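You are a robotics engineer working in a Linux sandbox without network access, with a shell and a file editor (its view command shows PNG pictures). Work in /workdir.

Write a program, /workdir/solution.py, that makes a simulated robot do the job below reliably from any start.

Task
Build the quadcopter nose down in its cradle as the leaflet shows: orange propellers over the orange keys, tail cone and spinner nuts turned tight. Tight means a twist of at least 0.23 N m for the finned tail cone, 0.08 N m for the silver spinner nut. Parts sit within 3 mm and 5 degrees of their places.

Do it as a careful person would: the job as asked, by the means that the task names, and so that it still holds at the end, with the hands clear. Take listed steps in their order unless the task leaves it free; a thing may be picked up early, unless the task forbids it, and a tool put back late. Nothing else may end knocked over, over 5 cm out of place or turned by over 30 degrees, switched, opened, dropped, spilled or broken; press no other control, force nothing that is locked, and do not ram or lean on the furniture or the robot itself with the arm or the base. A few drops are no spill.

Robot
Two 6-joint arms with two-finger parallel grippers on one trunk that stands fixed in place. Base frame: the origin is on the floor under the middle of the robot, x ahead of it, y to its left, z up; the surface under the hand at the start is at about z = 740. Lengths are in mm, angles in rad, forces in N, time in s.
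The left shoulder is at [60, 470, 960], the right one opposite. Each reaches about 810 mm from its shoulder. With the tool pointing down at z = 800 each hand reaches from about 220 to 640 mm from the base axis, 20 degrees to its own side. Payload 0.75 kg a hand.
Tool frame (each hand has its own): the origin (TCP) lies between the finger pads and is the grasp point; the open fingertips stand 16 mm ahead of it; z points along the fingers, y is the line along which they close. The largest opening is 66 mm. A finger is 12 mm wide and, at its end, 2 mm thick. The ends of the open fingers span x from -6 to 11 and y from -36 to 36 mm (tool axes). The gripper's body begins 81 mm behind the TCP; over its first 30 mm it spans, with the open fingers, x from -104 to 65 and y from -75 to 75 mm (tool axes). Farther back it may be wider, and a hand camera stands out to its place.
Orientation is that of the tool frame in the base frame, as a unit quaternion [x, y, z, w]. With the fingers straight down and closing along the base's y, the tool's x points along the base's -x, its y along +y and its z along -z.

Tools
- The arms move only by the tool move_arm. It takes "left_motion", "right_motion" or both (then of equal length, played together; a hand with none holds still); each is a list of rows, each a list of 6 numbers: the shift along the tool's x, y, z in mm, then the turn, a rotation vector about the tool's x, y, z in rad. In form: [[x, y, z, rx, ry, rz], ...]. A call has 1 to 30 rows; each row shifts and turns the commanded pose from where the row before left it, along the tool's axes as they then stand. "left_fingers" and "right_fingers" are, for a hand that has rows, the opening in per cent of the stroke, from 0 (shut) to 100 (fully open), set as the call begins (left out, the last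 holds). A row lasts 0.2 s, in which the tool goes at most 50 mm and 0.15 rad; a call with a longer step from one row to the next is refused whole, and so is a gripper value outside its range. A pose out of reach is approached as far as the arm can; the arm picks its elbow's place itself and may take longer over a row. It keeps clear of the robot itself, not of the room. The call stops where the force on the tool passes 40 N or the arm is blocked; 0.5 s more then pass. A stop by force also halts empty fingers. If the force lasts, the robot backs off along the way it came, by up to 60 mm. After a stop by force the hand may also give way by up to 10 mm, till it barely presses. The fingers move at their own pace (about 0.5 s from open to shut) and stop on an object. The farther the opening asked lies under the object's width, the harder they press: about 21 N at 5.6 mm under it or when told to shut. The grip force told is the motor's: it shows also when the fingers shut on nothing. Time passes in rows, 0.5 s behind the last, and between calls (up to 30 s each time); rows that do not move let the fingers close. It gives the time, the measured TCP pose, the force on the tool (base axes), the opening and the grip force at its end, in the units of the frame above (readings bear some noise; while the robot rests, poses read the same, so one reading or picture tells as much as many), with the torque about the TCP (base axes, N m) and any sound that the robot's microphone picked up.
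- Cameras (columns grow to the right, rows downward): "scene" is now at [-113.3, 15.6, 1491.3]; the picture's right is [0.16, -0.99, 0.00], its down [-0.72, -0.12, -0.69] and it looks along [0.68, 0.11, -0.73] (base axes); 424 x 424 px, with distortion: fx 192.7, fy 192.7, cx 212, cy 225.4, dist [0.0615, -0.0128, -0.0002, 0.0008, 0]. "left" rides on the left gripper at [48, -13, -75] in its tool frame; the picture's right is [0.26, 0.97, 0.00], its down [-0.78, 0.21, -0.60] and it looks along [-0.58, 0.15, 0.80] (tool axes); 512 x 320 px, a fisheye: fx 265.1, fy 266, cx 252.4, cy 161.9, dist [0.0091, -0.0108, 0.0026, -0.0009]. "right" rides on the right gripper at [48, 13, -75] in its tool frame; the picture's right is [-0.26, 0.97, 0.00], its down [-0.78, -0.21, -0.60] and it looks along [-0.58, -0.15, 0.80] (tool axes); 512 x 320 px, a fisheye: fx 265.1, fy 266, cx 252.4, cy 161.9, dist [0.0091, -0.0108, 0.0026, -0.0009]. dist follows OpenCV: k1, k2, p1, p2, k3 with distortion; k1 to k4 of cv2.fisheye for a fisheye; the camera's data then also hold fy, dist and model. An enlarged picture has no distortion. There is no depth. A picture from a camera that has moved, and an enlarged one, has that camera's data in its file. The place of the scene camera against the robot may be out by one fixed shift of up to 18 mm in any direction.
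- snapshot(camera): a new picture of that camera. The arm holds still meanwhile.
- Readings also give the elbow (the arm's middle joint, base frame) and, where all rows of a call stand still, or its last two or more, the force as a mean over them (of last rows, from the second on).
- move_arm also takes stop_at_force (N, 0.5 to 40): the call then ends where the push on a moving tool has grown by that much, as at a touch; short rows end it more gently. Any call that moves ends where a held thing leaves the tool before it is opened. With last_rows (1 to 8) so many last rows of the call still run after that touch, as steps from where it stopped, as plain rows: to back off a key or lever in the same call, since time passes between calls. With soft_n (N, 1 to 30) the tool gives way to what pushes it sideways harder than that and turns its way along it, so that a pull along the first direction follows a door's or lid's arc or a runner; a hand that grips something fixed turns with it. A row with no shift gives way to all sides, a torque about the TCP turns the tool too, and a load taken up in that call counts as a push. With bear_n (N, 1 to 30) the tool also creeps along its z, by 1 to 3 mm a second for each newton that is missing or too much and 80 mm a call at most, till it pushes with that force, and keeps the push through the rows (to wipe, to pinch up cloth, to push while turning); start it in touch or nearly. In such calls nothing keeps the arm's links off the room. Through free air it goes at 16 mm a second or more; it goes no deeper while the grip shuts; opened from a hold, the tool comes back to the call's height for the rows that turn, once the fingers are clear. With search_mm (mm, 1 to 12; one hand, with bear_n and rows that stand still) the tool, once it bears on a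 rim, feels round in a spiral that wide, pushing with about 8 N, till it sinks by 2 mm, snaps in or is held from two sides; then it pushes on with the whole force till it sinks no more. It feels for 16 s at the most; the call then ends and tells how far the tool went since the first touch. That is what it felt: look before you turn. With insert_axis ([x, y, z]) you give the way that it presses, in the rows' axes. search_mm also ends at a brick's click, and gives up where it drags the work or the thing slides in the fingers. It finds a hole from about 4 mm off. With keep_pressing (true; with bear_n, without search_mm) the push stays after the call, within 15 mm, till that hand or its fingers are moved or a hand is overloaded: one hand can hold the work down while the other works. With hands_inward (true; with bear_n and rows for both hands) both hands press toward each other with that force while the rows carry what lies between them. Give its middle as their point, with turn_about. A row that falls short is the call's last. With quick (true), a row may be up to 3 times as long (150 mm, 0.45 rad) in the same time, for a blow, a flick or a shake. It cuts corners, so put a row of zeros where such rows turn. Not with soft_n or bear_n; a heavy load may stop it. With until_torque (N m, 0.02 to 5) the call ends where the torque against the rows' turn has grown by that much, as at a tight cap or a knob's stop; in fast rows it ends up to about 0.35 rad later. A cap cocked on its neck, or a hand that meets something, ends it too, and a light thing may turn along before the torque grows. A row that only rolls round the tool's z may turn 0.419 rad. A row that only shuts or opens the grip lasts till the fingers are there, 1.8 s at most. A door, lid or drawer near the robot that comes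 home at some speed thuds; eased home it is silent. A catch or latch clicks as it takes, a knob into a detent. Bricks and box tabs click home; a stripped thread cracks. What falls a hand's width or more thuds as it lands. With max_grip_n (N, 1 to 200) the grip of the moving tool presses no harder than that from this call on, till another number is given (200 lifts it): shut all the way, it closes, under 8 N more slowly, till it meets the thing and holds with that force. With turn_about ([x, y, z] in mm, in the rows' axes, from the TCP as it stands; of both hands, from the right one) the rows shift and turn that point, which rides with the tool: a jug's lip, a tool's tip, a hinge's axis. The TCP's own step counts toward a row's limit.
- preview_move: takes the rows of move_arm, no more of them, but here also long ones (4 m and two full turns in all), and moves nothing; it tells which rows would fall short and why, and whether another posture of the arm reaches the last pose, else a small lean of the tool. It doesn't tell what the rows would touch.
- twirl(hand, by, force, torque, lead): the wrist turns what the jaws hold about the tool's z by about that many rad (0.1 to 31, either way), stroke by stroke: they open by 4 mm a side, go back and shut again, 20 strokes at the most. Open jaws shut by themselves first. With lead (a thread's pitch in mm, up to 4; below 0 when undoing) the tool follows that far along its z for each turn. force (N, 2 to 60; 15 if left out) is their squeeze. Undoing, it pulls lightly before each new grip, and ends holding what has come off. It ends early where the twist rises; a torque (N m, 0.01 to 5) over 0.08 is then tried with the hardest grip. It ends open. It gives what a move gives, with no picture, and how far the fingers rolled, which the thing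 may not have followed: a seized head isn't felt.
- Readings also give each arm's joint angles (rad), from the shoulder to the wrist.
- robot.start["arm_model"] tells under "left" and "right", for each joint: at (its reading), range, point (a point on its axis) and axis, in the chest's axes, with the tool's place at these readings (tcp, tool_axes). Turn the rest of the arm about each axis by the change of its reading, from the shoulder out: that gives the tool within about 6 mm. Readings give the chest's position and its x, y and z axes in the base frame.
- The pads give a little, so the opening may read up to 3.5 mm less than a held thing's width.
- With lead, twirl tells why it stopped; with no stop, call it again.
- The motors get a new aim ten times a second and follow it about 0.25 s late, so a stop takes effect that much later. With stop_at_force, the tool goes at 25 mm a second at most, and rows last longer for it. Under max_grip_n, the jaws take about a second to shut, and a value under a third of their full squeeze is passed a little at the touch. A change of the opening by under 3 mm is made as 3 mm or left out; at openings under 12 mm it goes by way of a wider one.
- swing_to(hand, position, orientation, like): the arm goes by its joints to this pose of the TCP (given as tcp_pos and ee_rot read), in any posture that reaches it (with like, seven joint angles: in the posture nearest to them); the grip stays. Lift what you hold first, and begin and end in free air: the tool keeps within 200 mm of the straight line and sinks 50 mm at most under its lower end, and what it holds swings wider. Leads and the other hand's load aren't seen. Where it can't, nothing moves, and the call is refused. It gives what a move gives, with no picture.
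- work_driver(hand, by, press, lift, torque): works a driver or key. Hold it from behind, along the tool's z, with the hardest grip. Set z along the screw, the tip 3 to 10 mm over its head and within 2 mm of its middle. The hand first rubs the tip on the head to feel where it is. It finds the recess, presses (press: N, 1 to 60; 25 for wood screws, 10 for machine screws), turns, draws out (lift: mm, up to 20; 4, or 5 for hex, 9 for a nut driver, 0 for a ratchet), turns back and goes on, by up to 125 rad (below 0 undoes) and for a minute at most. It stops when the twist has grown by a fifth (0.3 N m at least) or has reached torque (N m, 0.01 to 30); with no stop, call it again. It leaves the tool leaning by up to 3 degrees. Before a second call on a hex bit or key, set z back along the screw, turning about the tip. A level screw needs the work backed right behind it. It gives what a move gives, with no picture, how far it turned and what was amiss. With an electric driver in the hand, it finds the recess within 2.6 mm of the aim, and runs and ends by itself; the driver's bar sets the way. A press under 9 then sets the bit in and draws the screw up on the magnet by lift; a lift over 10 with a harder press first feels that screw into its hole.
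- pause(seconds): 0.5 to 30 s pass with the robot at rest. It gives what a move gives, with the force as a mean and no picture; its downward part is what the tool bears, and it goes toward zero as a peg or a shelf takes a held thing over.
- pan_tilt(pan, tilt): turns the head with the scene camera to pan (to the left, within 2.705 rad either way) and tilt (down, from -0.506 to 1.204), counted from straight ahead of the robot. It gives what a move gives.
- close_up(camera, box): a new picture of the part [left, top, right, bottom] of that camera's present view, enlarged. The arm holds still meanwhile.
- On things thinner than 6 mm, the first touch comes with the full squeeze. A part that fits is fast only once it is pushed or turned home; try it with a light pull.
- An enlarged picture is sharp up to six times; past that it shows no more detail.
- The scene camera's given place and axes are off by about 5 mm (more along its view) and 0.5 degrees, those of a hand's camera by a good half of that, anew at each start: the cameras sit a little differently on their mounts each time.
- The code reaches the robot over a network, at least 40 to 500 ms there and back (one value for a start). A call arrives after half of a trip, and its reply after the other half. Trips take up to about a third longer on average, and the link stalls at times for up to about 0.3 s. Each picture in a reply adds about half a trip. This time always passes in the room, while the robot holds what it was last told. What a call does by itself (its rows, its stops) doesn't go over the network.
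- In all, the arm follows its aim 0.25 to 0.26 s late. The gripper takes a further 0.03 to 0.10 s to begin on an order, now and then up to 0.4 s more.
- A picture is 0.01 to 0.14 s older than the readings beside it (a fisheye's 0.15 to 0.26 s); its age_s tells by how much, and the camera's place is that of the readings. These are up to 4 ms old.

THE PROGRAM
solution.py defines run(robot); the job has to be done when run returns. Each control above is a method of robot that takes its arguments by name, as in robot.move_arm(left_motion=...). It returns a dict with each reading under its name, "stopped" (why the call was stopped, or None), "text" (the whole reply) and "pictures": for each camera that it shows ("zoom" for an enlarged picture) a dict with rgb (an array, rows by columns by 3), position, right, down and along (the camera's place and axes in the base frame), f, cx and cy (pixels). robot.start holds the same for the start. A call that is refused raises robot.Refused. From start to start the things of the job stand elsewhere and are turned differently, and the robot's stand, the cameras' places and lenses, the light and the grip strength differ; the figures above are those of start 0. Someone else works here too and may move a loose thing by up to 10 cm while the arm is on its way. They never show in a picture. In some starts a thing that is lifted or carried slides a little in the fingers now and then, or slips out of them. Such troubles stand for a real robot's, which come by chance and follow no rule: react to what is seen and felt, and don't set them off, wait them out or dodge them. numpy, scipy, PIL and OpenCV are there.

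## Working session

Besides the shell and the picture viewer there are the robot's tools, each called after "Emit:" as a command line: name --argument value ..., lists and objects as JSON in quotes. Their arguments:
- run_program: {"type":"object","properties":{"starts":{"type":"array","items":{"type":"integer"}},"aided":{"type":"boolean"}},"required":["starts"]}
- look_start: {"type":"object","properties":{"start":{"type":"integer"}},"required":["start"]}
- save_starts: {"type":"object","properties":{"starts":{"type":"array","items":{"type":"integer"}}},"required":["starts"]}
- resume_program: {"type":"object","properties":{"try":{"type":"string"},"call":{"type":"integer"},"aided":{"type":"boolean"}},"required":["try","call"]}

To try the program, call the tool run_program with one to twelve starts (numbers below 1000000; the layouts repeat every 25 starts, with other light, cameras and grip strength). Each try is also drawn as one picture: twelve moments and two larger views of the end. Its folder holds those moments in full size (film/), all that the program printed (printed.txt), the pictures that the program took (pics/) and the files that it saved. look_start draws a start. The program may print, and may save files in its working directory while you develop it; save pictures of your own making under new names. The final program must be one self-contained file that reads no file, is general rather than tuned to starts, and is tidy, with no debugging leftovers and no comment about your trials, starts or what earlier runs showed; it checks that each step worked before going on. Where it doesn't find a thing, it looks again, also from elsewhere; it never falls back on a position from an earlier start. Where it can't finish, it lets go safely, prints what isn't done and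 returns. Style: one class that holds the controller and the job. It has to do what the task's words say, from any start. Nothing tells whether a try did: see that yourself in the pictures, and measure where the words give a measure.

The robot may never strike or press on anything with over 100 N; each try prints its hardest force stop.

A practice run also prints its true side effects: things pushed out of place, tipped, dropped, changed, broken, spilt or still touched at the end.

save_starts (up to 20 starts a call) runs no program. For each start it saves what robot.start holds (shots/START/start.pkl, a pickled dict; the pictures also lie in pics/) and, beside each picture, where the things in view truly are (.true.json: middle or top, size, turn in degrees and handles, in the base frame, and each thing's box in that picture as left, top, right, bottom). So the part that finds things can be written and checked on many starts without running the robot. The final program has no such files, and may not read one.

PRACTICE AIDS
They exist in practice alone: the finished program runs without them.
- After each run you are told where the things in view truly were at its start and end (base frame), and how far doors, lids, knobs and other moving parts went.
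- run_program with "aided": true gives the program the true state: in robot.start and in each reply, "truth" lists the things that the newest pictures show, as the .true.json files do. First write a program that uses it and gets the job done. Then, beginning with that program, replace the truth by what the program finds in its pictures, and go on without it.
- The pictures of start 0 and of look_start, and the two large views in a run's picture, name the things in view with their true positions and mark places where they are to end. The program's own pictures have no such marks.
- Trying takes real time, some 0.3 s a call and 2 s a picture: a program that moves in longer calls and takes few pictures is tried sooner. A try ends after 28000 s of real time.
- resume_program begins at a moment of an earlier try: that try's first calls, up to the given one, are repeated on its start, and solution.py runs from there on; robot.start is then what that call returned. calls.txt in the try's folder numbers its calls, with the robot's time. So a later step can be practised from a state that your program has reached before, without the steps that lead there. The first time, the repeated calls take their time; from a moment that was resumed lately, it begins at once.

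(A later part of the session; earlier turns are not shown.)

```bash
cd /workdir; cat src/_head.py src/a_geometry.py src/b_shapes.py
```

```text
import functools
import itertools
from types import SimpleNamespace

import cv2
import numpy as np
from scipy.sparse.csgraph import dijkstra
from scipy.spatial import ConvexHull
from scipy.spatial.distance import cdist
from scipy.spatial.transform import Rotation

COLOURS = (None, "dark", "black", "cream", "steel", "orange", "white", "green", "blue", "gold", "tray")
# ---------------------------------------------------------------- poses

X, Y, Z = np.eye(3)


def about(axis, angle):
    """The rotation matrix, or matrices, about the axis numbered 0, 1 or 2."""
    R = np.zeros(np.shape(angle) + (3, 3))
    i, j = (axis + 1) % 3, (axis + 2) % 3
    R[..., axis, axis] = 1
    R[..., i, i] = R[..., j, j] = np.cos(angle)
    R[..., j, i] = np.sin(angle)
    R[..., i, j] = -R[..., j, i]
    return R


rx, ry, rz = (functools.partial(about, axis) for axis in range(3))


def pose(R=np.eye(3), p=(0, 0, 0)):
    T = np.zeros(np.broadcast_shapes(np.shape(R)[:-2], np.shape(p)[:-1]) + (4, 4))
    T[..., :3, :3], T[..., :3, 3], T[..., 3, 3] = R, p, 1
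    return T


def shift(x, y, z):
    return pose(p=(x, y, z))


def inv(T):
    R = T[..., :3, :3].swapaxes(-1, -2)
    return pose(R, -(R @ T[..., :3, 3:])[..., 0])


def apply(T, points):
    points = np.asarray(points, float)
    return points @ T[..., :3, :3].swapaxes(-1, -2) + (T[..., :3, 3] if points.ndim == 1 else T[..., None, :3, 3])


def unit(v):
    v = np.asarray(v, float)
    return v / np.maximum(np.linalg.norm(v, axis=-1, keepdims=True), 1e-12)


def wrap(a, period=2 * np.pi):
    return (a + period / 2) % period - period / 2


def skew(v):
    return np.array([[0, -v[2], v[1]], [v[2], 0, -v[0]], [-v[1], v[0], 0]])


def rexp(v):
    return cv2.Rodrigues(np.array(v, float))[0]


def rlog(R):
    v = np.array([R[2, 1] - R[1, 2], R[0, 2] - R[2, 0], R[1, 0] - R[0, 1]]) / 2
    s, c = np.sqrt(v @ v), (np.trace(R) - 1) / 2
    if c < -0.99:
        return Rotation.from_matrix(R).as_rotvec()
    return v * (np.arctan2(s, c) / s) if s > 1e-9 else v


def step(v):
    """The pose of a shift v[:3] and a rotation vector v[3:]."""
    return pose(rexp(v[3:]), v[:3])


def gap(A, B):
    """The step that leads from pose A to pose B, in A's axes."""
    D = inv(A) @ B
    return np.r_[D[:3, 3], rlog(D[:3, :3])]


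def stride(v):
    """The length of a step in mm, or what its turn counts for in a row."""
    return max(np.linalg.norm(v[:3]), 330 * np.linalg.norm(v[3:]))


def adjoint(T):
    """Takes a small step in T's axes to the same step in the axes that T is given in."""
    R = T[:3, :3]
    A = np.zeros((6, 6))
    A[:3, :3] = A[3:, 3:] = R
    A[:3, 3:] = skew(T[:3, 3]) @ R
    return A


def aim(p, z, x_hint):
    """The pose at p with its z along z and its x as near to x_hint as may be."""
    z = unit(z)
    x = unit(np.asarray(x_hint, float) - z * np.dot(x_hint, z))
    return pose(np.c_[x, skew(z) @ x, z], p)


def spread(mm, degrees):
    """The covariance of a pose from its standard deviations (one or three of each)."""
    return np.diag(np.r_[np.broadcast_to(mm, 3), np.radians(np.broadcast_to(degrees, 3))] ** 2)


# ---------------------------------------------------------------- the arms

HANDS = ("left", "right")
SIDE = {"left": -1, "right": 1}
OTHER = {"left": "right", "right": "left"}
UPPER_ARM, FOREARM, WRIST_TO_TCP = np.array([60.0, 0, 300]), 300.0, 199.75
LOWEST = np.array([-1.3, -1.2, 0.42, -2.9, 0.2, -2.93])     # joint limits, with the wrist always bent one way
HIGHEST = np.array([2.0, 1.19, 2.95, 2.9, 2.1, 2.93])
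STROKE = 66.0


def shoulder(hand):
    return np.array([60.0, -470.0 * SIDE[hand], 960.0])


def chain(hand, q):
    """The tool's pose, and a point on each joint's axis with its direction, for joint angles (..., 6)."""
    q, s = np.moveaxis(np.asarray(q, float), -1, 0), SIDE[hand]
    R1 = rz(s * q[0])
    R3 = R1 @ ry(q[1] + q[2] - np.pi / 2)
    R4 = R3 @ rx(s * q[3])
    R6 = R4 @ ry(q[4]) @ rx(s * q[5])
    elbow = shoulder(hand) + R1 @ ry(q[1]) @ UPPER_ARM
    wrist = elbow + R3[..., 0] * FOREARM
    base = shoulder(hand) + 0 * elbow
    return (pose(R6 @ ry(np.pi / 2), wrist + R6[..., 0] * WRIST_TO_TCP),
            np.stack([base, base, elbow, wrist, wrist, wrist], -2),
            np.stack([s * R1[..., 2], R1[..., 1], R1[..., 1], s * R3[..., 0], R4[..., 1], s * R6[..., 0]], -2))


def forward(hand, q):
    return chain(hand, q)[0]


def jacobian(hand, q, point):
    """How a point that rides with the tool shifts, and how the tool turns, with each joint (base axes)."""
    _, points, axes = chain(hand, q)
    return np.r_[np.cross(axes, point - points).T, axes.T]


def inverse(hand, T):
    """The joint angles for tool poses (..., 4, 4). Out of reach, the elbow's angle is below its limit."""
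    s, upper = SIDE[hand], np.linalg.norm(UPPER_ARM)
    w = T[..., :3, 3] - T[..., :3, 2] * WRIST_TO_TCP - shoulder(hand)
    d = np.linalg.norm(w, axis=-1)
    pan, rise = np.arctan2(w[..., 1], w[..., 0]), np.arcsin(w[..., 2] / d)
    lean = np.arctan2(UPPER_ARM[2], UPPER_ARM[0]) - rise \
        - np.arccos(np.clip((upper ** 2 + d ** 2 - FOREARM ** 2) / (2 * upper * d), -1, 1))
    dip = np.arccos(np.clip((FOREARM ** 2 + d ** 2 - upper ** 2) / (2 * FOREARM * d), -1, 1)) - rise
    M = (rz(pan) @ ry(dip)).swapaxes(-1, -2) @ T[..., :3, :3] @ ry(-np.pi / 2)
    return np.stack([s * pan, lean, dip + np.pi / 2 - lean, s * np.arctan2(M[..., 1, 0], -M[..., 2, 0]),
                     np.arccos(np.clip(M[..., 0, 0], -1, 1)), s * np.arctan2(M[..., 0, 1], M[..., 0, 2])], -1)


def weight_torques(hand, q):
    """The torque of the arm's own weight on each joint, in N m."""
    T, points, axes = chain(hand, q)
    base, elbow, wrist = points[..., 1, :], points[..., 2, :], points[..., 3, :]
    masses = ((0.8, 0.35 * base + 0.65 * elbow, 1), (0.75, 0.45 * elbow + 0.55 * wrist, 2),
              (0.85, apply(T, (-8, 0, -123)), 5))
    return sum((np.cross(p[..., None, :] - points, -Z) * axes).sum(-1) * kg * 9.81e-3 * (np.arange(6) <= last)
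               for kg, p, last in masses)
# ---------------------------------------------------------------- shapes, made of convex solids and drawn lines

def box(x, y, z):
    """The corners of a box; each side is (from, to), or a half width."""
    sides = [(-s, s) if np.isscalar(s) else s for s in (x, y, z)]
    return np.array(list(itertools.product(*sides)), float)


def circle(r, z, n=32, phase=0.0):
    a = phase + np.arange(n) * 2 * np.pi / n
    return np.c_[r * np.cos(a), r * np.sin(a), np.full(n, float(z))]


def lathe(profile, n=32, at=(0, 0, 0)):
    return np.vstack([circle(r, z, n) for r, z in profile]) + at


def turned(points, angle):
    return np.asarray(points, float) @ rz(angle).T


def mirrored(points, *axes):
    """The points with their mirror images in the axes of these numbers."""
    points = np.asarray(points, float)
    for axis in axes:
        points = np.vstack([points, points * (1 - 2 * np.eye(3)[axis])])
    return points


def solid(points, colour, crease=35, drawn=True):
    """The convex hull of the points. Edges that bend by over `crease` degrees show from any side."""
    return SimpleNamespace(points=np.asarray(points, float), colour=colour, crease=crease, drawn=drawn)


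def outline(points, normal, colour=None, closed=True):
    """A line on a surface that faces `normal`. If closed, it runs anticlockwise round a patch of that colour."""
    return SimpleNamespace(points=np.asarray(points, float), normal=np.asarray(normal, float), colour=colour,
                           closed=closed)


def patch(corner, side, other_side, colour):
    """The outline of a parallelogram that faces along side x other_side."""
    a, b = np.asarray(side, float), np.asarray(other_side, float)
    return outline(np.array([0 * a, a, a + b, b]) + corner, unit(np.cross(a, b)), colour)


def round_about(items, count):
    """Solids or lines, repeated evenly round the z axis."""
    return [SimpleNamespace(**{key: turned(value, 2 * np.pi * k / count) if key in ("points", "normal") else value
                               for key, value in vars(item).items()}) for k in range(count) for item in items]


def make_shape(solids, lines=(), pitch=1.0):
    """Samples the edges of the solids and the lines every `pitch` mm."""
    hulls, edges, count = [], [], 0
    for k, s in enumerate(solids):
        hull = ConvexHull(s.points)
        planes = hull.equations[np.unique(hull.equations.round(4) + 0.0, axis=0, return_index=True)[1]]
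        middle = (s.points.min(0) + s.points.max(0)) / 2
        hulls.append(SimpleNamespace(normals=planes[:, :3], offsets=planes[:, 3], middle=middle, points=s.points,
                                     faces=hull.simplices, colour=s.colour, low=s.points.min(0), high=s.points.max(0),
                                     radius=np.linalg.norm(s.points - middle, axis=1).max()))
        for f, c in itertools.product(range(len(hull.simplices) * s.drawn), range(3)):
            g = hull.neighbors[f, c]
            n1, n2 = hull.equations[f, :3], hull.equations[g, :3]
            if f < g and n1 @ n2 < 1 - 1e-6:
                i, j = hull.simplices[f, c - 1], hull.simplices[f, c - 2]
                edges.append((count + i, count + j, k, n1 @ n2 < np.cos(np.radians(s.crease)),
                              COLOURS.index(s.colour), *n1, *n2))
        count += len(s.points)
    for line in lines:
        n = len(line.points)
        for i in range(n if line.closed else n - 1):
            edges.append((count + i, count + (i + 1) % n, -1, True, COLOURS.index(line.colour),
                          *line.normal, *line.normal))
        count += n
    corners = np.vstack([s.points for s in (*solids, *lines)])
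    edges = np.array(edges, float).reshape(-1, 11)
    ends = edges[:, :2].astype(int)
    length = np.linalg.norm(corners[ends[:, 1]] - corners[ends[:, 0]], axis=1)
    n = np.maximum(1, np.round(length / pitch)).astype(int)
    e = np.repeat(np.arange(len(n)), n)
    share = (np.arange(len(e)) - (np.cumsum(n) - n)[e] + 0.5) / n[e]
    a, b = corners[ends[e, 0]], corners[ends[e, 1]]
    points = a + (b - a) * share[:, None]
    keep = np.ones(len(e), bool)
    for k, hull in enumerate(hulls):
        near = np.flatnonzero((np.linalg.norm(points - hull.middle, axis=1) < hull.radius + 0.1)
                              & (edges[e, 2] != k) & (edges[e, 2] >= 0))
        keep[near[(points[near] @ hull.normals.T + hull.offsets).max(1) < 0.02]] = False
    e = e[keep]
    middle = (corners.min(0) + corners.max(0)) / 2
    return SimpleNamespace(hulls=hulls, corners=corners, middle=middle,
                           radius=np.linalg.norm(corners - middle, axis=1).max(),
                           points=points[keep], tangents=unit(b - a)[keep], lengths=(length / n)[e],
                           ends=ends[e], share=share[keep], flat=edges[e, 2] < 0, sharp=edges[e, 3] > 0,
                           colours=edges[e, 4].astype(int), n1=edges[e, 5:8], n2=edges[e, 8:11])


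def hidden(points, eye, shape, margin):
    """Which of the points the shape, grown by `margin`, hides from the eye (all in the shape's axes)."""
    out = np.zeros(len(points), bool)
    rays = eye - points
    length2 = (rays ** 2).sum(1)

    def passing(middle, radius):
        t = np.clip(((middle - points) * rays).sum(1) / length2, 0, 1)
        return ((points + rays * t[:, None] - middle) ** 2).sum(1) < (radius + abs(margin)) ** 2

    if not passing(shape.middle, shape.radius).any():
        return out
    for hull in shape.hulls:
        i = np.flatnonzero(passing(hull.middle, hull.radius) & ~out)
        if len(i):
            a = points[i] @ hull.normals.T + hull.offsets - margin
            slope = rays[i] @ hull.normals.T
            t = -a / np.where(np.abs(slope) < 1e-9, 1e-9, slope)
            enter = np.where(slope <= -1e-9, t, 0).max(1).clip(0)
            out[i] = enter < np.where(slope > -1e-9, t, 1).min(1).clip(max=1)
    return out


CELL = 12.0


def skin(shape):
    """Points all over the shape's solids, in clusters (clusters, members, 3) that begin with their middlemost."""
    if not hasattr(shape, "skin"):
        pitch, points = 2.5 if shape.radius < 190 else 6.0, [hull.points for hull in shape.hulls]
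        for corners in itertools.chain(*(hull.points[hull.faces] for hull in shape.hulls)):
            a, b, c = np.roll(corners, -np.linalg.norm(np.roll(corners, 1, 0) - np.roll(corners, 2, 0), axis=1).argmin(), 0)
            s, t = (np.linspace(0, 1, 2 + int(np.linalg.norm(v) / pitch * 1.5)) for v in (b - a, c - b))
            points.append((a + s[:, None, None] * (b - a + t[:, None] * (c - b))).reshape(-1, 3))
        points = np.vstack(points)
        points = points[np.unique(np.floor(points / pitch) @ (1, 1e3, 1e6), return_index=True)[1]]
        points = points[distances(shape, points, 0.1) > -0.5]
        cells = np.unique(np.floor(points / CELL) @ (1, 1e3, 1e6), return_inverse=True)[1]
        clusters = np.split(points[np.argsort(cells)], np.cumsum(np.bincount(cells))[:-1])
        shape.skin = np.array([np.vstack([c[np.linalg.norm(c - c.mean(0), axis=1).argmin()],
                                          c[np.linspace(0, len(c) - 1, 29).round().astype(int)]]) for c in clusters],
                              np.float32)
    return shape.skin


def distances(shape, points, reach):
    """A lower bound of how far the points lie outside the shape (below 0: inside), up to `reach`."""
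    out = np.full(len(points), float(reach))
    x, y, z = np.ascontiguousarray(points.T)
    for hull in shape.hulls:
        low, high = hull.low - reach, hull.high + reach
        i = np.flatnonzero((x > low[0]) & (x < high[0]) & (y > low[1]) & (y < high[1]) & (z > low[2]) & (z < high[2]))
        for part in np.array_split(i, 1 + len(i) // 4000) if len(i) else ():
            p = points[part]
            to_box = np.linalg.norm(np.maximum(hull.low - p, p - hull.high).clip(0), axis=1)
            d = (hull.normals @ p.T + hull.offsets[:, None]).max(0)
            out[part] = np.minimum(out[part], np.where(d > 0, np.maximum(d, to_box), d))
    return out


def gather(bodies):
    """The skins of all the (shape, pose)."""
    return np.concatenate([apply(T.astype(np.float32), skin(shape).reshape(-1, 3)).reshape(skin(shape).shape)
                           for shape, T in bodies]).astype(np.float32)


def room(shape, poses, obstacles, enough):
    """How far the shape stays from the obstacles' skins at each of the poses, up to `enough`."""
    out = np.full(len(poses), float(enough))
    back, middles = inv(poses).astype(np.float32), apply(poses, shape.middle)
    reach = shape.radius + enough + CELL
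    around = np.flatnonzero(((obstacles[:, 0] > middles.min(0, initial=1e4) - reach)
                             & (obstacles[:, 0] < middles.max(0, initial=-1e4) + reach)).all(1))
    for first in range(0, len(poses) if len(around) else 0, 128):
        i, c = np.nonzero(cdist(middles[first:first + 128], obstacles[around, 0]) < reach)
        i, c = i + first, around[c]
        d = distances(shape, np.einsum("nij,nj->ni", back[i, :3, :3], obstacles[c, 0]) + back[i, :3, 3], enough + CELL)
        np.minimum.at(out, i, d)
        near = (d < out[i] + 0.75 * CELL) & (out[i] > 0)
        i, c = i[near], c[near]
        points = obstacles[c] @ back[i, :3, :3].swapaxes(1, 2) + back[i, None, :3, 3]
        np.minimum.at(out, i, distances(shape, points.reshape(-1, 3), enough).reshape(points.shape[:2]).min(1))
    return out
```

```bash
cd /workdir; cat src/c_parts.py src/c_zkinds.py src/d_vision.py
```

```text
# ---------------------------------------------------------------- what things look like, z up as they stand in the craft

TABLE = 740.0


def cradle_model(plate=64.8, thick=8.4, top=111.5, bottom=71.3, outer=37.0, inner=28.56, mouth=30.55, throat=108.45,
                 post_x=25.7, post_y=21.66, post=4.1, pad=16.3, pad_top=10.6, mark_in=42.0, mark_out=56.2, mark=8.0,
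                 screw_at=57.1, screw=4.1):
    """The slots for the keys lie along x."""
    angles = np.linspace(0.111, np.pi - 0.111, 9)
    section = [(inner, 0, bottom), (outer, 0, bottom), (outer, 0, top), (mouth, 0, top), (inner, 0, throat)]
    ring = [solid(np.vstack([turned(section, a), turned(section, b)]), "cream") for a, b in zip(angles, angles[1:])]
    posts = [solid(lathe([(post, thick), (post, bottom)], 16, (post_x, s * post_y, 0)), "steel") for s in (1, -1)]
    solids = [solid(box(plate, plate, (0, thick)), "steel"), solid(lathe([(pad, thick), (pad, pad_top)]), "black")]
    marks = [outline([(mark_in, -mark, thick), (mark_out, 0, thick), (mark_in, mark, thick)], Z, "orange")]
    screws = [outline(circle(screw, thick + 0.3, 16) + (screw_at, screw_at, 0), Z, "black")]
    return solids + round_about(ring + posts, 2), round_about(marks, 2) + round_about(screws, 4)


def fuselage_model(r0=28.0, r1=28.11, r2=27.56, r3=25.75, r4=22.34, r5=17.35, r6=6.49, key=33.08, key_thick=3.14,
                   key_top=-52.12, key_high=-60.28, key_low=-93.42, key_foot=-98.55, slot=3.25, slot_foot=-45.23,
                   bay=15.5, head=6.3, head_in=17.7, head_out=22.3, window=4.69, window_top=-11.4, window_foot=-24.06,
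                   lens=6.57):
    """From the middle of the tail's face; the keys lie along x."""
    profile = [(r0, 0), (r1, -112), (r2, -126), (r3, -140), (r4, -153), (r5, -164), (r6, -172)]
    fin = [(26, key_thick, key_top), (key, key_thick, key_high), (key, key_thick, key_low), (26, key_thick, key_foot)]
    wall = np.sqrt(r0 ** 2 - slot ** 2)
    tee = [(wall, slot), (head_out, slot), (head_out, head), (head_in, head)]
    lines = [patch((wall, -slot, slot_foot), 2 * slot * Y, -slot_foot * Z, "black"),
             outline([(x, y, 0) for x, y in tee] + [(x, -y, 0) for x, y in tee[::-1]], Z, "black", closed=False),
             patch(turned((r0, -window, window_foot), np.pi / 4), turned(2 * window * Y, np.pi / 4),
                   (window_top - window_foot) * Z, "black")]
    return ([solid(lathe(profile, 48), "dark")] + round_about([solid(mirrored(fin, 1), "orange")], 2),
            round_about(lines, 4) + [patch((-bay, -bay, 0), 2 * bay * X, 2 * bay * Y, None),
                                     outline(circle(lens, -172, 16)[::-1], -Z)])


def wing_model(back=-86.67, head_out=-82.58, neck_out=-76.63, head=6.49, neck=2.89, foot=-50.0, bevel=4.0, inset=1.2,
               neck_foot=-45.0, root_edge=1.5, root_thick=6.47, root_fat=-28.1, tip_top=-2.18, tip_edge=0.98,
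               tip_thick=4.21, tip_fat=-15.98, tip_foot=-25.64, pod0=14.16, pod1=13.35, pod2=10.76, pod3=6.75,
               pod_tip=-37.46, can=14.43, can_foot=-0.07, can_top=16.03, boss=5.53, boss_top=17.98, shaft=2.5,
               shaft_top=32.24):
    """From the motor's axis at the height of the root's top; x points away from the fuselage."""
    tee = np.vstack([box((back, head_out), head, (foot + bevel, 0)),
                     box((back + inset, head_out - inset), head - inset, (foot, foot))])
    blade = [(neck_out, root_edge, 0), (neck_out, root_thick, root_fat), (neck_out, 1, neck_foot),
             (-10, tip_edge, tip_top), (-10, tip_thick, tip_fat), (-10, 0.8, tip_foot)]
    pod = [(pod0, can_foot), (pod1, pod_tip + 21), (pod2, pod_tip + 10), (pod3, pod_tip + 3), (2, pod_tip)]
    return [solid(tee, "dark"), solid(box((head_out, neck_out), neck, (neck_foot, 0)), "dark"),
            solid(mirrored(blade, 1), "dark", 50), solid(lathe(pod), "dark", 45),
            solid(lathe([(can, can_foot), (can, can_top)]), "black"),
            solid(lathe([(boss, can_top), (boss, boss_top)], 16), "steel"),
            solid(lathe([(shaft, boss_top), (shaft, shaft_top)], 16), "steel")], []


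def pack_model(side=15.27, top=61.48, bevel=2.46, label=11.22, print_side=12.7, print_foot=8.21, print_top=48.26):
    body = np.vstack([box(side, side - bevel, (bevel, top - bevel)), box(side - bevel, side, (bevel, top - bevel)),
                      box(side - bevel, side - bevel, (0, top))])
    sides = [patch((side, -print_side, print_foot), 2 * print_side * Y, (print_top - print_foot) * Z, "black")]
    return ([solid(body, "green", 60)],
            [patch((-label, -label, top), 2 * label * X, 2 * label * Y, "white")] + round_about(sides, 4))


def controller_model(plug=14.51, disc_foot=8.27, disc=23.1, disc_top=10.53, board=13.9, low_board=15.8,
                     board_foot=23.4, board_top=24.5, bolt_at=11.28, bolt=2.18, bolt_top=25.54, chip=6.45):
    bolts = [solid(lathe([(bolt, disc_top), (bolt, bolt_top)], 12, (bolt_at, bolt_at, 0)), "gold")]
    return ([solid(box(plug, plug, (0, disc_foot)), "black"),
             solid(lathe([(disc, disc_foot), (disc, disc_top)], 48), "blue"),
             solid(box(board, board, (low_board, low_board + 1.2)), "blue"),
             solid(box(board - 2, board - 2, (low_board, board_foot)), None, drawn=False),
             solid(box(board, board, (board_foot, board_top)), "blue")] + round_about(bolts, 4),
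            [outline(circle(chip, board_top + 1.0, 4), Z, "black")])


def cone_model(r0=27.81, r1=27.79, r2=25.79, r3=19.84, r4=11.0, top=54.95, fin=1.56, root_foot=27.62, root_top=49.58,
               span=43.62, tip_foot=50.01, tip_top=69.65, knee=33.05, knee_top=69.71):
    blade = [(23, fin, root_foot), (span, fin, tip_foot), (span, fin, tip_top), (knee, fin, knee_top), (12, fin, root_top)]
    return ([solid(lathe([(r0, 0), (r1, 12), (r2, 26), (r3, 42), (r4, top)], 48), "dark")]
            + round_about([solid(mirrored(blade, 1), "dark")], 4), [])


def propeller_model(colour, hand, hub=6.87, top=6.16, bore=2.82, level=3.01, tip=38.33, half0=1.98, half1=4.88,
                    half2=6.66, half3=5.02, half4=1.54, rise0=1.16, rise1=2.16, rise2=2.24, rise3=1.1, rise4=-0.19):
    edge = np.c_[(5.5, 12, 21, 31, tip), (half0, half1, half2, half3, half4), (rise0, rise1, rise2, rise3, rise4)]
    blade = np.vstack([edge * (1, side * hand, side) + Z * (level + up) for side in (1, -1) for up in (-0.4, 0.4)])
    return ([solid(lathe([(hub, 0), (hub, top)], 24), colour)] + round_about([solid(blade, colour, 150)], 2),
            [outline(circle(bore, top, 16), Z)])


def nut_model(grip=8.03, grip_top=9.06, r1=7.59, r2=7.25, r3=5.24, r4=2.34, top=18.0):
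    return [solid(lathe([(grip, 0), (grip, grip_top)]), "steel"),
            solid(lathe([(r1, grip_top), (r2, 11.5), (r3, 14.7), (r4, 17), (0.6, top)]), "steel", 50)], []


def tray_model(half_x=145.0, half_y=120.0, top=6.0):
    return [solid(box(half_x, half_y, (0, top)), "tray")], []


def finger_model(tip=16.0, tip_low=-3.0, tip_high=8.5, tip_in=0.0, tip_out=2.0, low=-20.0, high=22.0, inner=6.0,
                 outer=21.0):
    """The finger on the tool's +y side, with the gripper shut."""
    waist = box((low, high), (inner, outer), (-36, -36))
    return [solid(np.vstack([box((tip_low, tip_high), (tip_in, tip_out), (tip, tip)), waist]), "black"),
            solid(np.vstack([waist, box((-28, 33), (8, 28), (-56, -47)), box((-24, 28), (9, 30), (-78, -78))]), "black",
                  drawn=False)], []


def palm_model(side):
    """The gripper without its fingers: rail, body, camera with its strut, and the bracket on the other side."""
    lens = box(9, 9, (-19, -1)) @ (rz(side * 1.83) @ rx(side * -0.64)).T + (48, 13 * side, -75)
    blocks = [box((-20, 24), 52, (-106, -76)), box((-24, 28), 76, (-110, -81)), box((-44, 24), 26, (-150, -106)),
              box(30, 36, (-215, -150)), lens, box((20, 52), (13 * side - 4, 13 * side + 4), (-96, -84)),
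              np.vstack([box((-44, -44), 23, (-146, -112)), box((-106, -70), 23, (-142, -102))])]
    return [solid(block, "black", drawn=False) for block in blocks], []


def stand_model():
    """The robot's own deck, with the feet of its arms."""
    feet = [lathe([(105, 834), (75, 930)], 8, (*shoulder(hand)[:2], 0)) for hand in HANDS]
    return [solid(block, "black", drawn=False)
            for block in (box((20, 195), 620, (830, 835)), box((193, 195), 620, (TABLE, 835)), *feet)], []


def link_model(length, radius):
    return [solid(lathe([(radius, -radius), (radius, length)], 8), "black", drawn=False)], []


@functools.cache
def shape_of(model, *details):
    return make_shape(*model(*details))


@functools.cache
def fingers_shape(opening):
    fingers = finger_model()[0]
    return make_shape([solid((s.points + Y * opening / 2) * (1, side, 1), s.colour, drawn=s.drawn)
                       for s in fingers for side in (1, -1)])
KINDS = {name: SimpleNamespace(model=model) for name, model in {
    "cradle": (cradle_model,), "fuselage": (fuselage_model,), "wing": (wing_model,), "pack": (pack_model,),
    "controller": (controller_model,), "cone": (cone_model,), "orange propeller": (propeller_model, "orange", 1),
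    "white propeller": (propeller_model, "white", -1), "nut": (nut_model,), "tray": (tray_model,)}.items()}
# ---------------------------------------------------------------- fitting shapes to the edges in a picture

BINS = 8


def told_pose(data):
    """The camera's pose as the picture's data give it."""
    U, _, V = np.linalg.svd(np.c_[data["right"], data["down"], data["along"]])
    return pose(U @ V, data["position"])


def lens_pixels(lens, points):
    """Where points in the camera's axes show in its plain picture."""
    r = np.maximum(np.hypot(points[:, 0], points[:, 1]), 1e-6)
    angle = np.arctan2(r, points[:, 2])
    if len(lens["dist"]) == 5:
        angle = np.tan(np.minimum(angle, 1.0))
    bent = angle * (1 + lens["dist"][0] * angle ** 2 + lens["dist"][1] * angle ** 4)
    return (lens["cx"], lens["cy"]) + lens["f"] * points[:, :2] * (bent / r)[:, None]


def make_picture(data):
    """An enlarged (hence pinhole) picture, in tones that make the grain about even."""
    tone = np.sqrt(data["rgb"].astype(np.float32) + 4)
    grey = tone.mean(2)
    tone = np.dstack([grey, 0.6 * (tone[..., 0] - tone[..., 2]), 0.9 * (tone[..., 1] - grey)])
    smooth = cv2.GaussianBlur(tone, (0, 0), 1.0)
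    grain = np.median(np.linalg.norm(smooth[::3, 2::3][:, :100] - smooth[::3, :-2:3][:, :100], axis=2)) / 2
    return SimpleNamespace(rgb=data["rgb"], tone=tone, smooth=smooth, grain=max(grain, 0.012), f=data["f"],
                           centre=np.array([data["cx"], data["cy"]]) - 0.5, size=np.array(grey.shape[::-1]),
                           told=told_pose(data), maps={})


def project(picture, points):
    """Pixels of points given in the camera's axes."""
    return picture.centre + picture.f * points[..., :2] / np.maximum(points[..., 2:], 1e-3)


def edge_maps(picture, level):
    """For each of BINS directions, how near each pixel is to an edge of that direction; it reaches 2 ** level px."""
    if "ridges" not in picture.maps:
        gx = cv2.Sobel(picture.smooth, cv2.CV_32F, 1, 0, scale=1 / 8)
        gy = cv2.Sobel(picture.smooth, cv2.CV_32F, 0, 1, scale=1 / 8)
        xx, yy, xy = (cv2.blur(cv2.transform(a * b, np.ones((1, 3))), (3, 3)) for a, b in ((gx, gx), (gy, gy), (gx, gy)))
        power = np.hypot(xx - yy, 2 * xy)
        angle = np.arctan2(2 * xy, xx - yy) / 2
        rows, cols = np.indices(power.shape, dtype=np.float32)
        peak = np.ones(power.shape, bool)
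        for sign in (1, -1):
            peak &= power >= cv2.remap(power, cols + sign * np.cos(angle), rows + sign * np.sin(angle), cv2.INTER_LINEAR)
        strength = peak * power / (power + (3.5 * picture.grain) ** 2)
        turns = angle * (BINS / np.pi)
        picture.maps["ridges"] = [(strength * np.clip(1.6 - 1.3 * np.abs(wrap(turns - k, BINS)), 0, 1)).astype(np.float32)
                                  for k in range(BINS)]
    if level not in picture.maps:
        cell = 2 ** max(level - 1, 0)
        maps = []
        for ridge in picture.maps["ridges"]:
            pooled = cv2.dilate(ridge, np.ones((cell, cell), np.uint8), anchor=(0, 0))[::cell, ::cell]
            maps.append(cv2.GaussianBlur(cv2.dilate(pooled, np.ones((3, 3), np.uint8)), (0, 0), 1.0 if level else 0.7))
        maps = np.array(maps)
        maps -= cv2.blur(maps.mean(0), (9, 9)) * 0.7
        picture.maps[level] = (np.pad(maps, ((0, 0), (1, 1), (1, 1))), cell)
    return picture.maps[level]


def edge_score(picture, level, pixels, bins):
    """The mean match of edge samples at these pixels (..., samples, 2) with the picture's edges."""
    maps, cell = edge_maps(picture, level)
    u = np.clip((pixels[..., 0] + 0.5) / cell + 1, 0, maps.shape[2] - 1).astype(np.int32)
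    v = np.clip((pixels[..., 1] + 0.5) / cell + 1, 0, maps.shape[1] - 1).astype(np.int32)
    return maps[bins, v, u].mean(-1)


def visible_edges(picture, shape, T, others=(), count=400, border=3):
    """Up to `count` samples of the edges that show when the shape stands at T in the camera's axes.

    `others` are the (shape, pose, margin) of what may stand in front of it."""
    R, eye = T[:3, :3], inv(T)[:3, 3]
    rays = eye - shape.points
    f1, f2 = (rays * shape.n1).sum(1), (rays * shape.n2).sum(1)
    rim = f1 * f2 < 0
    i = np.flatnonzero(rim | shape.sharp & (np.minimum(f1, f2) > 0.12 * np.linalg.norm(eye - shape.middle)))
    points = apply(T, shape.points[i])
    pixels = project(picture, points)
    inside = (points[:, 2] > 15) & (pixels > border).all(1) & (pixels < picture.size - 1 - border).all(1)
    i, points, pixels = i[inside], points[inside], pixels[inside]
    along = project(picture, points + shape.tangents[i] @ R.T * 0.1) - pixels
    run = np.cumsum(np.linalg.norm(along, axis=1) * 10 * shape.lengths[i])
    if len(i):
        pick = np.unique(np.floor(run / max(3.0, run[-1] / (1.6 * count))), return_index=True)[1]
        i, points, pixels, along = i[pick], points[pick], pixels[pick], along[pick]
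    seen = ~hidden(shape.points[i] + 0.5 * unit(rays[i]), eye, shape, -0.03)
    for other, U, margin in others:
        V = inv(U)
        seen[seen] = ~hidden(apply(V, points[seen] - (2 * margin + 0.5) * unit(points[seen])), V[:3, 3], other, margin)
    j = np.flatnonzero(seen)
    if len(j) > count:
        j = j[np.linspace(0, len(j) - 1, count).astype(int)]
    i, points, pixels = i[j], points[j], pixels[j]
    normals = unit(along[j])[:, ::-1] * (1, -1)
    outward = project(picture, points + np.where((f1[i] < 0)[:, None], shape.n1[i], shape.n2[i]) @ R.T * 0.1) - pixels
    normals *= np.where(rim[i] & ((outward * normals).sum(1) < 0), -1, 1)[:, None]
    bins = np.round(np.arctan2(normals[:, 1], normals[:, 0]) * BINS / np.pi).astype(int) % BINS
    return SimpleNamespace(index=i, points=shape.points[i], pixels=pixels, normals=normals, bins=bins, rim=rim[i])


def pixel_slopes(picture, T, points):
    """How the pixels of the shape's points follow a small step of its pose T: (points, 2, 6)."""
    c = apply(T, points)
    A = (T[:2, :3] - (c[:, :2] / c[:, 2:])[:, :, None] * T[2, :3]) * (picture.f / c[:, 2])[:, None, None]
    return np.concatenate([A, np.cross(points[:, None], A)], axis=2)


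def edge_peaks(picture, edges, reach):
    """The edges that the picture has across each sample, within `reach` px: their offsets and strengths."""
    s = np.arange(-reach - 2, reach + 2.1, 0.5, dtype=np.float32)
    across = edges.pixels[:, None] + s[:, None] * edges.normals[:, None]
    along = edges.normals[:, None, ::-1] * (1, -1)
    profile = sum(cv2.remap(picture.tone, (across + k * along).astype(np.float32), None, cv2.INTER_LINEAR,
                            borderMode=cv2.BORDER_REPLICATE) for k in (-2.4, -1.2, 0, 1.2, 2.4)) / 5
    kernel = np.array([[-1, -3, -4, -3, 0, 3, 4, 3, 1]], np.float32) / 24
    slope = np.linalg.norm(cv2.filter2D(profile, -1, kernel, borderType=cv2.BORDER_REPLICATE), axis=2)
    a, b, c = slope[:, 3:-5], slope[:, 4:-4], slope[:, 5:-3]
    offsets = s[4:-4] + 0.25 * (a - c) / np.minimum(a + c - 2 * b, -1e-9)
    power = np.maximum(b - picture.grain, 0) ** 2
    rival = cv2.dilate(b, np.ones((1, 13), np.uint8))
    return offsets, ((b > a) & (b >= c)) * power / (power + (2.5 * picture.grain) ** 2) * (b / (rival + 1e-9)) ** 0.5


def match_peaks(offsets, strengths, expected, width):
    """For each sample, the offset of the edge that best fits the expected one, and how well (0 to 1)."""
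    fit = strengths * np.exp(-0.5 * np.minimum(((offsets - expected[:, None]) / width) ** 2, 50))
    best = fit.argmax(1)
    rows = np.arange(len(best))
    return np.where(fit[rows, best] > 1e-6, offsets[rows, best], expected), fit[rows, best]


def search_pose(picture, shape, T, cov, others, rng, draws=1500):
    """The best pose by drawing many from the prior and then ever nearer to the best of them."""
    edges = visible_edges(picture, shape, T, others, count=130, border=-20)
    if len(edges.index) < 12:
        return T
    root = np.linalg.cholesky(cov + 1e-12 * np.eye(6))
    slopes = pixel_slopes(picture, T, edges.points) @ root
    across = np.einsum("ni,nij->nj", edges.normals, slopes)
    power, axes = np.linalg.eigh(across.T @ across / len(across))
    power = np.sqrt(power.clip(1e-9))
    if power[-1] < 1.0:
        return T
    flat = (slopes @ axes).reshape(-1, 6).T.astype(np.float32)
    level = int(np.clip(np.round(np.log2(power[-1] / 2)), 0, 4))
    u = rng.normal(size=(2 * draws, 6)) * np.where(power > 0.7 * 2 ** level, 1.3, 0.5)
    u[0] = 0
    for level in [*range(level, 0, -1), 1, 0, 0]:
        pixels = edges.pixels.astype(np.float32) + (u.astype(np.float32) @ flat).reshape(len(u), -1, 2)
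        score = edge_score(picture, level, pixels, edges.bins) - 0.004 * (u ** 2).sum(1)
        best = u[np.argsort(-score)[:draws // 40]]
        u = np.repeat(best, 40, axis=0)
        u += rng.normal(size=u.shape) * np.minimum(0.45 * 2 ** level / power, 0.5) * rng.uniform(0.2, 1.2, (len(u), 1))
        u[::40] = best
    return T @ step(root @ axes @ best[0])


def fit_pose(picture, shape, prior, cov, others=(), start=None):
    """Fits the shape's pose in the camera's axes to the picture, from a prior pose and its covariance.

    Gives the pose, the picture's own information about it (matrix and vector), and the share of the edges that
    were found; or None where too little of the shape shows."""
    T = prior if start is None else start
    stiffness = np.linalg.inv(cov + 1e-12 * np.eye(6))
    for widths in ((3.0, 2.5, 2.0, 1.5), (1.5, 1.2, 1.0), (1.0, 0.9, 0.9)):
        edges = visible_edges(picture, shape, T, others)
        if len(edges.index) < 12:
            return None
        J = np.einsum("ni,nij->nj", edges.normals, pixel_slopes(picture, T, edges.points))
        offsets, strengths = edge_peaks(picture, edges, int(2.5 * widths[0]) + 1)
        pull = stiffness @ gap(T, prior)
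        v = np.zeros(6)
        for width in widths:
            found, fit = match_peaks(offsets, strengths, J @ v, width)
            weight = fit / width ** 2 * 0.5
            H, g = J.T @ (J * weight[:, None]), J.T @ (weight * found)
            v = np.linalg.solve(H + stiffness, g + pull)
        T = T @ step(v)
    fit = match_peaks(offsets, strengths, J @ v, 1.2)[1]
    return SimpleNamespace(pose=T, information=H, pull=g - H @ v, quality=fit.mean(), count=len(fit), edges=edges,
                           fits=fit)


def best_fit(picture, shape, prior, cov, others, rng):
    """Searches and fits the pose, more often where the match is poor."""
    best = None
    for attempt in range(3):
        T = search_pose(picture, shape, prior, cov, others, rng)
        fit = fit_pose(picture, shape, prior, cov, others, search_pose(picture, shape, T, cov / 9, others, rng, 600))
        if fit and best and stride(gap(fit.pose, best.pose)) < 1.5:
            return best
        if fit and (best is None or fit.quality > best.quality):
            best = fit
        if best and best.quality > 0.75:
            break
    return best


def fit_noise(picture, shape, T):
    """The covariance of a fit's errors that no number of edge samples takes away; it is widest along the ray."""
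    ray = shape.middle - inv(T)[:3, 3]
    distance = np.linalg.norm(ray)
    blur = 0.1 + 0.15 * distance / picture.f
    cov = spread(blur, np.degrees(blur / shape.radius))
    cov[:3, :3] += np.outer(ray, ray) * (blur / shape.radius) ** 2
    A = adjoint(pose(p=shape.middle))
    return A @ cov @ A.T
```

```bash
cd /workdir; cat src/e_estimate.py src/f_see.py
```

```text
# ---------------------------------------------------------------- the controller and the job

SAG = np.array([0, 2.7, 2.7, 5.0, 5.0, 5.0]) * 1e-3         # how far a joint stays off its aim, per N m of weight
FRICTION = np.array([6.0, 12.5, 11.0, 3.0, 3.5, 5.5]) * 1e-3    # and by its friction
PLAY = spread(0.25, 0.05)
Setback = RuntimeError      # raised where a step did not work out


class Builder:
    """Builds the quadcopter.

    One Kalman filter holds the errors of the joints' readings and of the cameras' mounts, and the poses of all things.
    Each of these is a node with a pose in its parent's axes, and each picture ties two nodes together."""

    def __init__(self, robot):
        self.robot, self.rng = robot, np.random.default_rng(0)
        self.P, self.nodes, self.things, self.arms = np.zeros((0, 0)), [], [], []
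        pictures = robot.start["pictures"]
        self.scene = self.add_node(told_pose(pictures["scene"]), spread(11, 0.5), name="scene", lens=pictures["scene"])
        for hand in HANDS:
            arm = self.add_node(np.eye(4), PLAY, hand=hand, held=None, command=None, read=None, errors=np.zeros(10),
                                error_block=self.add_block(np.diag(np.radians([1.2, 0.7, 0.7, 3.5, 3.5, 3.5,
                                                                               0.03, 0.05, 0.15, 0.15]) ** 2)))
            self.arms.append(arm)
        self.take_readings(robot.start)
        for arm in self.arms:
            arm.mount = inv(arm.read) @ told_pose(pictures[arm.hand])
            arm.camera = self.add_node(arm.mount, spread(2.5, 0.25), arm, name=arm.hand, lens=pictures[arm.hand])

    # ---- the estimate

    def add_block(self, cov):
        block = slice(len(self.P), len(self.P) + len(cov))
        self.P = np.pad(self.P, (0, len(cov)))
        self.P[block, block] = cov
        return block

    def add_node(self, T, cov, parent=None, **more):
        self.nodes.append(SimpleNamespace(number=len(self.nodes), pose=T, parent=parent, block=self.add_block(cov), **more))
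        return self.nodes[-1]

    def add_thing(self, kind, T, cov):
        self.things.append(self.add_node(T, cov, kind=kind, shape=shape_of(*KINDS[kind].model), fitted=False))
        return self.things[-1]

    def other(self, arm):
        return self.arms[arm is self.arms[0]]

    @staticmethod
    def error_slopes(arm, q):
        """Each joint's reading is off by a constant, and the four in the middle also by the load on them."""
        slopes = np.zeros(np.shape(q) + (10,))
        slopes[..., :6] = np.eye(6)
        slopes[..., range(1, 5), range(6, 10)] = weight_torques(arm.hand, q)[..., 1:5]
        return slopes

    def joints(self, arm):
        """The true joint angles."""
        q = inverse(arm.hand, arm.read)
        return q + self.error_slopes(arm, q) @ arm.errors

    def where(self, node):
        if hasattr(node, "hand"):
            return forward(node.hand, self.joints(node)) @ node.pose
        return node.pose if node.parent is None else self.where(node.parent) @ node.pose

    def slopes(self, node):
        """How the node's pose, in its own axes, follows the filter's state."""
        J = np.zeros((6, len(self.P)))
        if hasattr(node, "hand"):
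            q, T = self.joints(node), self.where(node)
            J[:, node.error_block] = (adjoint(pose(T[:3, :3].T)) @ jacobian(node.hand, q, T[:3, 3])
                                      @ self.error_slopes(node, q))
        elif node.parent is not None:
            J = adjoint(inv(node.pose)) @ self.slopes(node.parent)
        J[:, node.block] += np.eye(6)
        return J

    def relation(self, base, node):
        """The node's pose in the axes of another, and its slopes."""
        T = inv(self.where(base)) @ self.where(node)
        return T, self.slopes(node) - adjoint(inv(T)) @ self.slopes(base)

    def doubt(self, base, node, point=(0, 0, 0)):
        """The covariance, in the base frame's axes, of where a point of the node lies against the other node."""
        J = self.where(node)[:3, :3] @ np.c_[np.eye(3), -skew(point)] @ self.relation(base, node)[1]
        return J @ self.P @ J.T

    def absorb(self, base, node, T, information, pull=np.zeros(6)):
        """Takes in a measurement: the node stands near T in the axes of `base`."""
        total = np.zeros(len(self.P))
        for _ in range(3):
            expected, J = self.relation(base, node)
            A = self.P @ J.T
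            gain = A @ np.linalg.inv(np.eye(6) + information @ J @ A)
            change = gain @ (pull + information @ (gap(expected, T) + J @ total)) - total
            total += change
            for each in self.nodes:
                each.pose = each.pose @ step(change[each.block])
            for arm in self.arms:
                arm.errors = arm.errors + change[arm.error_block]
        self.P -= gain @ information @ A.T
        self.P = (self.P + self.P.T) / 2

    def loosen(self, node, cov):
        self.P[node.block, node.block] += cov

    def reset(self, node, parent, T, cov):
        """Forgets where the node was."""
        node.parent, node.pose = parent, T
        self.P[node.block] = self.P[:, node.block] = 0
        self.loosen(node, cov)

    def attach(self, node, parent):
        """From now on the node rides with `parent`, or with nothing."""
        node.pose, J = (self.where(node), self.slopes(node)) if parent is None else self.relation(parent, node)
        node.parent = parent
        self.P[node.block] = J @ self.P
        self.P[:, node.block] = self.P @ J.T

    def take_readings(self, reply):
        for arm in self.arms:
            before = arm.read
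            arm.read = pose(Rotation.from_quat(reply[arm.hand + "_ee_rot"]).as_matrix(), reply[arm.hand + "_tcp_pos"])
            arm.opening = float(reply[arm.hand + "_grip_width"])
            if before is not None:
                kept = np.exp(-max(stride(gap(before, arm.read)) - 0.5, 0) / 120)
                arm.pose = step(kept * gap(np.eye(4), arm.pose))
                self.P[arm.block] *= kept
                self.P[:, arm.block] *= kept
                self.loosen(arm, (1 - kept ** 2) * PLAY)

    # ---- seeing

    def bodies(self, arm, q=None, opening=None):
        """The (shape, pose) of the arm's fingers, palm, forearm and upper arm."""
        T, points, axes = chain(arm.hand, self.joints(arm) if q is None else q)
        return [(fingers_shape(round(max(arm.opening if opening is None else opening, 0))), T),
                (shape_of(palm_model, SIDE[arm.hand]), T),
                (shape_of(link_model, 290, 38), aim(points[2], points[3] - points[2], axes[1])),
                (shape_of(link_model, 330, 50), aim(points[1], points[2] - points[1], axes[1]))]

    def screens(self, camera, but=()):
        """The (shape, pose in the base frame, margin) of all that may hide something from the camera."""
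        screens = [(thing.shape, self.where(thing), 0.3) for thing in self.things if thing not in but]
        screens.append((shape_of(stand_model), np.eye(4), 3.0))
        for arm in self.arms:
            fingers, *rest = self.bodies(arm)
            screens += [(*fingers, 1.2)] + [(*body, 3.0) for body in rest if camera is not arm.camera]
        return screens

    def enlarge(self, camera, points, border=6):
        """An enlarged picture that holds the points, or None where they are out of view."""
        lens = camera.lens
        size = np.array(lens["rgb"].shape[1::-1])
        pixels = lens_pixels(lens, apply(inv(self.where(camera)), points))
        low, high = np.maximum(pixels.min(0) - border, 0), np.minimum(pixels.max(0) + border, size)
        if (high - low).min() < 2 * border:
            return None
        side = int(np.clip((high - low).max(), size[0] / 6, size[1]))
        corner = np.clip((low + high - side) / 2, 0, size - side).astype(int)
        reply = self.robot.close_up(camera=camera.name, box=[*corner.tolist(), *(corner + side).tolist()])
        picture = make_picture(reply["pictures"]["zoom"])
        if camera.parent is not None:
            camera.parent.read = picture.told @ inv(camera.parent.mount)
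        return picture

    def look(self, camera, *things, around=None, slack=None):
        """Fits the things to a new picture of them, or of the points `around`. Tells which of them it found."""
        if around is None:
            around = []
            for thing in things:
                reach = 2.5 * np.sqrt(np.linalg.eigvalsh(self.doubt(camera, thing, thing.shape.middle))[-1])
                around.extend((apply(self.where(thing), thing.shape.corners)[:, None]
                               + reach * np.r_[np.eye(3), -np.eye(3)]).reshape(-1, 3))
        picture = self.enlarge(camera, around)
        return [thing for thing in things if picture and self.measure(picture, camera, thing, slack)]

    def measure(self, picture, camera, thing, slack=None):
        """Fits one thing to the picture and takes the result in. It also tries whether the thing has moved."""
        expected, J = self.relation(camera, thing)
        cov, noise = J @ self.P @ J.T, fit_noise(picture, thing.shape, expected)
        to_camera = inv(self.where(camera))
        screens = [(shape, to_camera @ T, margin) for shape, T, margin in self.screens(camera, [thing])]
        fit = best_fit(picture, thing.shape, expected, cov + noise, screens, self.rng)
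        if fit is None:
            return None
        if fit.quality < 0.8 and slack is not None:
            moved = best_fit(picture, thing.shape, expected, cov + noise + slack, screens, self.rng)
            if moved and moved.quality > fit.quality + 0.06 and moved.count > 0.6 * fit.count:
                fit = moved
        self.seen(picture, camera, thing, expected, fit)
        if fit.quality < 0.45:
            return None
        off = gap(expected, fit.pose)
        if off @ np.linalg.solve(cov + noise, off) > 25:
            self.loosen(thing, 4 * np.outer(off, off) + (0 if slack is None else slack))
        soften = np.linalg.inv(np.eye(6) + fit.information @ noise)
        self.absorb(camera, thing, fit.pose, soften @ fit.information, soften @ fit.pull)
        return fit

    def seen(self, *details):   # DEV
        pass   # DEV

    def viewpoints(self, arm, point, distance, but=(), count=1500):
        """Postures in which the arm is clear and its camera sees the point from about that far, with their costs."""
        rays = unit(self.rng.normal(size=(count, 3)) * (1, 1, 0.8))
        rays[:, 2] = -np.abs(rays[:, 2])
        ranges = distance * np.exp(self.rng.uniform(-0.2, 0.7, count))
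        right = unit(np.cross(unit(point - shoulder(arm.hand)) + 0.6 * self.rng.normal(size=(count, 3)) + Z, rays))
        eyes = point - rays * ranges[:, None]
        q = inverse(arm.hand, pose(np.stack([right, np.cross(rays, right), rays], 2) @ rx(-0.25), eyes) @ inv(arm.mount))
        cost = self.strain(arm, q) + 3 * np.abs(np.log(ranges / distance))
        i = np.argsort(cost)[:min(np.isfinite(cost).sum(), 160)]
        for shape, T, _ in self.screens(arm.camera, but):
            if len(i) and np.abs(T[:3, 3] - self.where(arm)[:3, 3]).max() > 2:
                i = i[~hidden(apply(inv(T), eyes[i]), apply(inv(T), point), shape, 1.0)]
        margin = self.margin(arm) + 5
        i = i[self.clearance(arm, q[i], self.obstacles(arm), margin, STROKE) >= margin]
        return q[i], rays[i], cost[i]

    def watch(self, arm, point, distance, but=(), unlike=(), steep=0.7):
        """Brings the arm's camera to see the point, along a ray unlike the given ones. Gives the ray, or None."""
        q, rays, cost = self.viewpoints(arm, point, distance, but)
        cost = cost + 0.4 * np.abs(q - self.joints(arm)).max(1) + 2 * np.abs(rays[:, 2] + steep)
        for ray in unlike:
            cost += 4 * np.clip(rays @ unit(ray), -1, 1) ** 4
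        for i in np.argsort(cost)[:4]:
            if self.travel(arm, q[i], STROKE):
                return rays[i]
        return None
```

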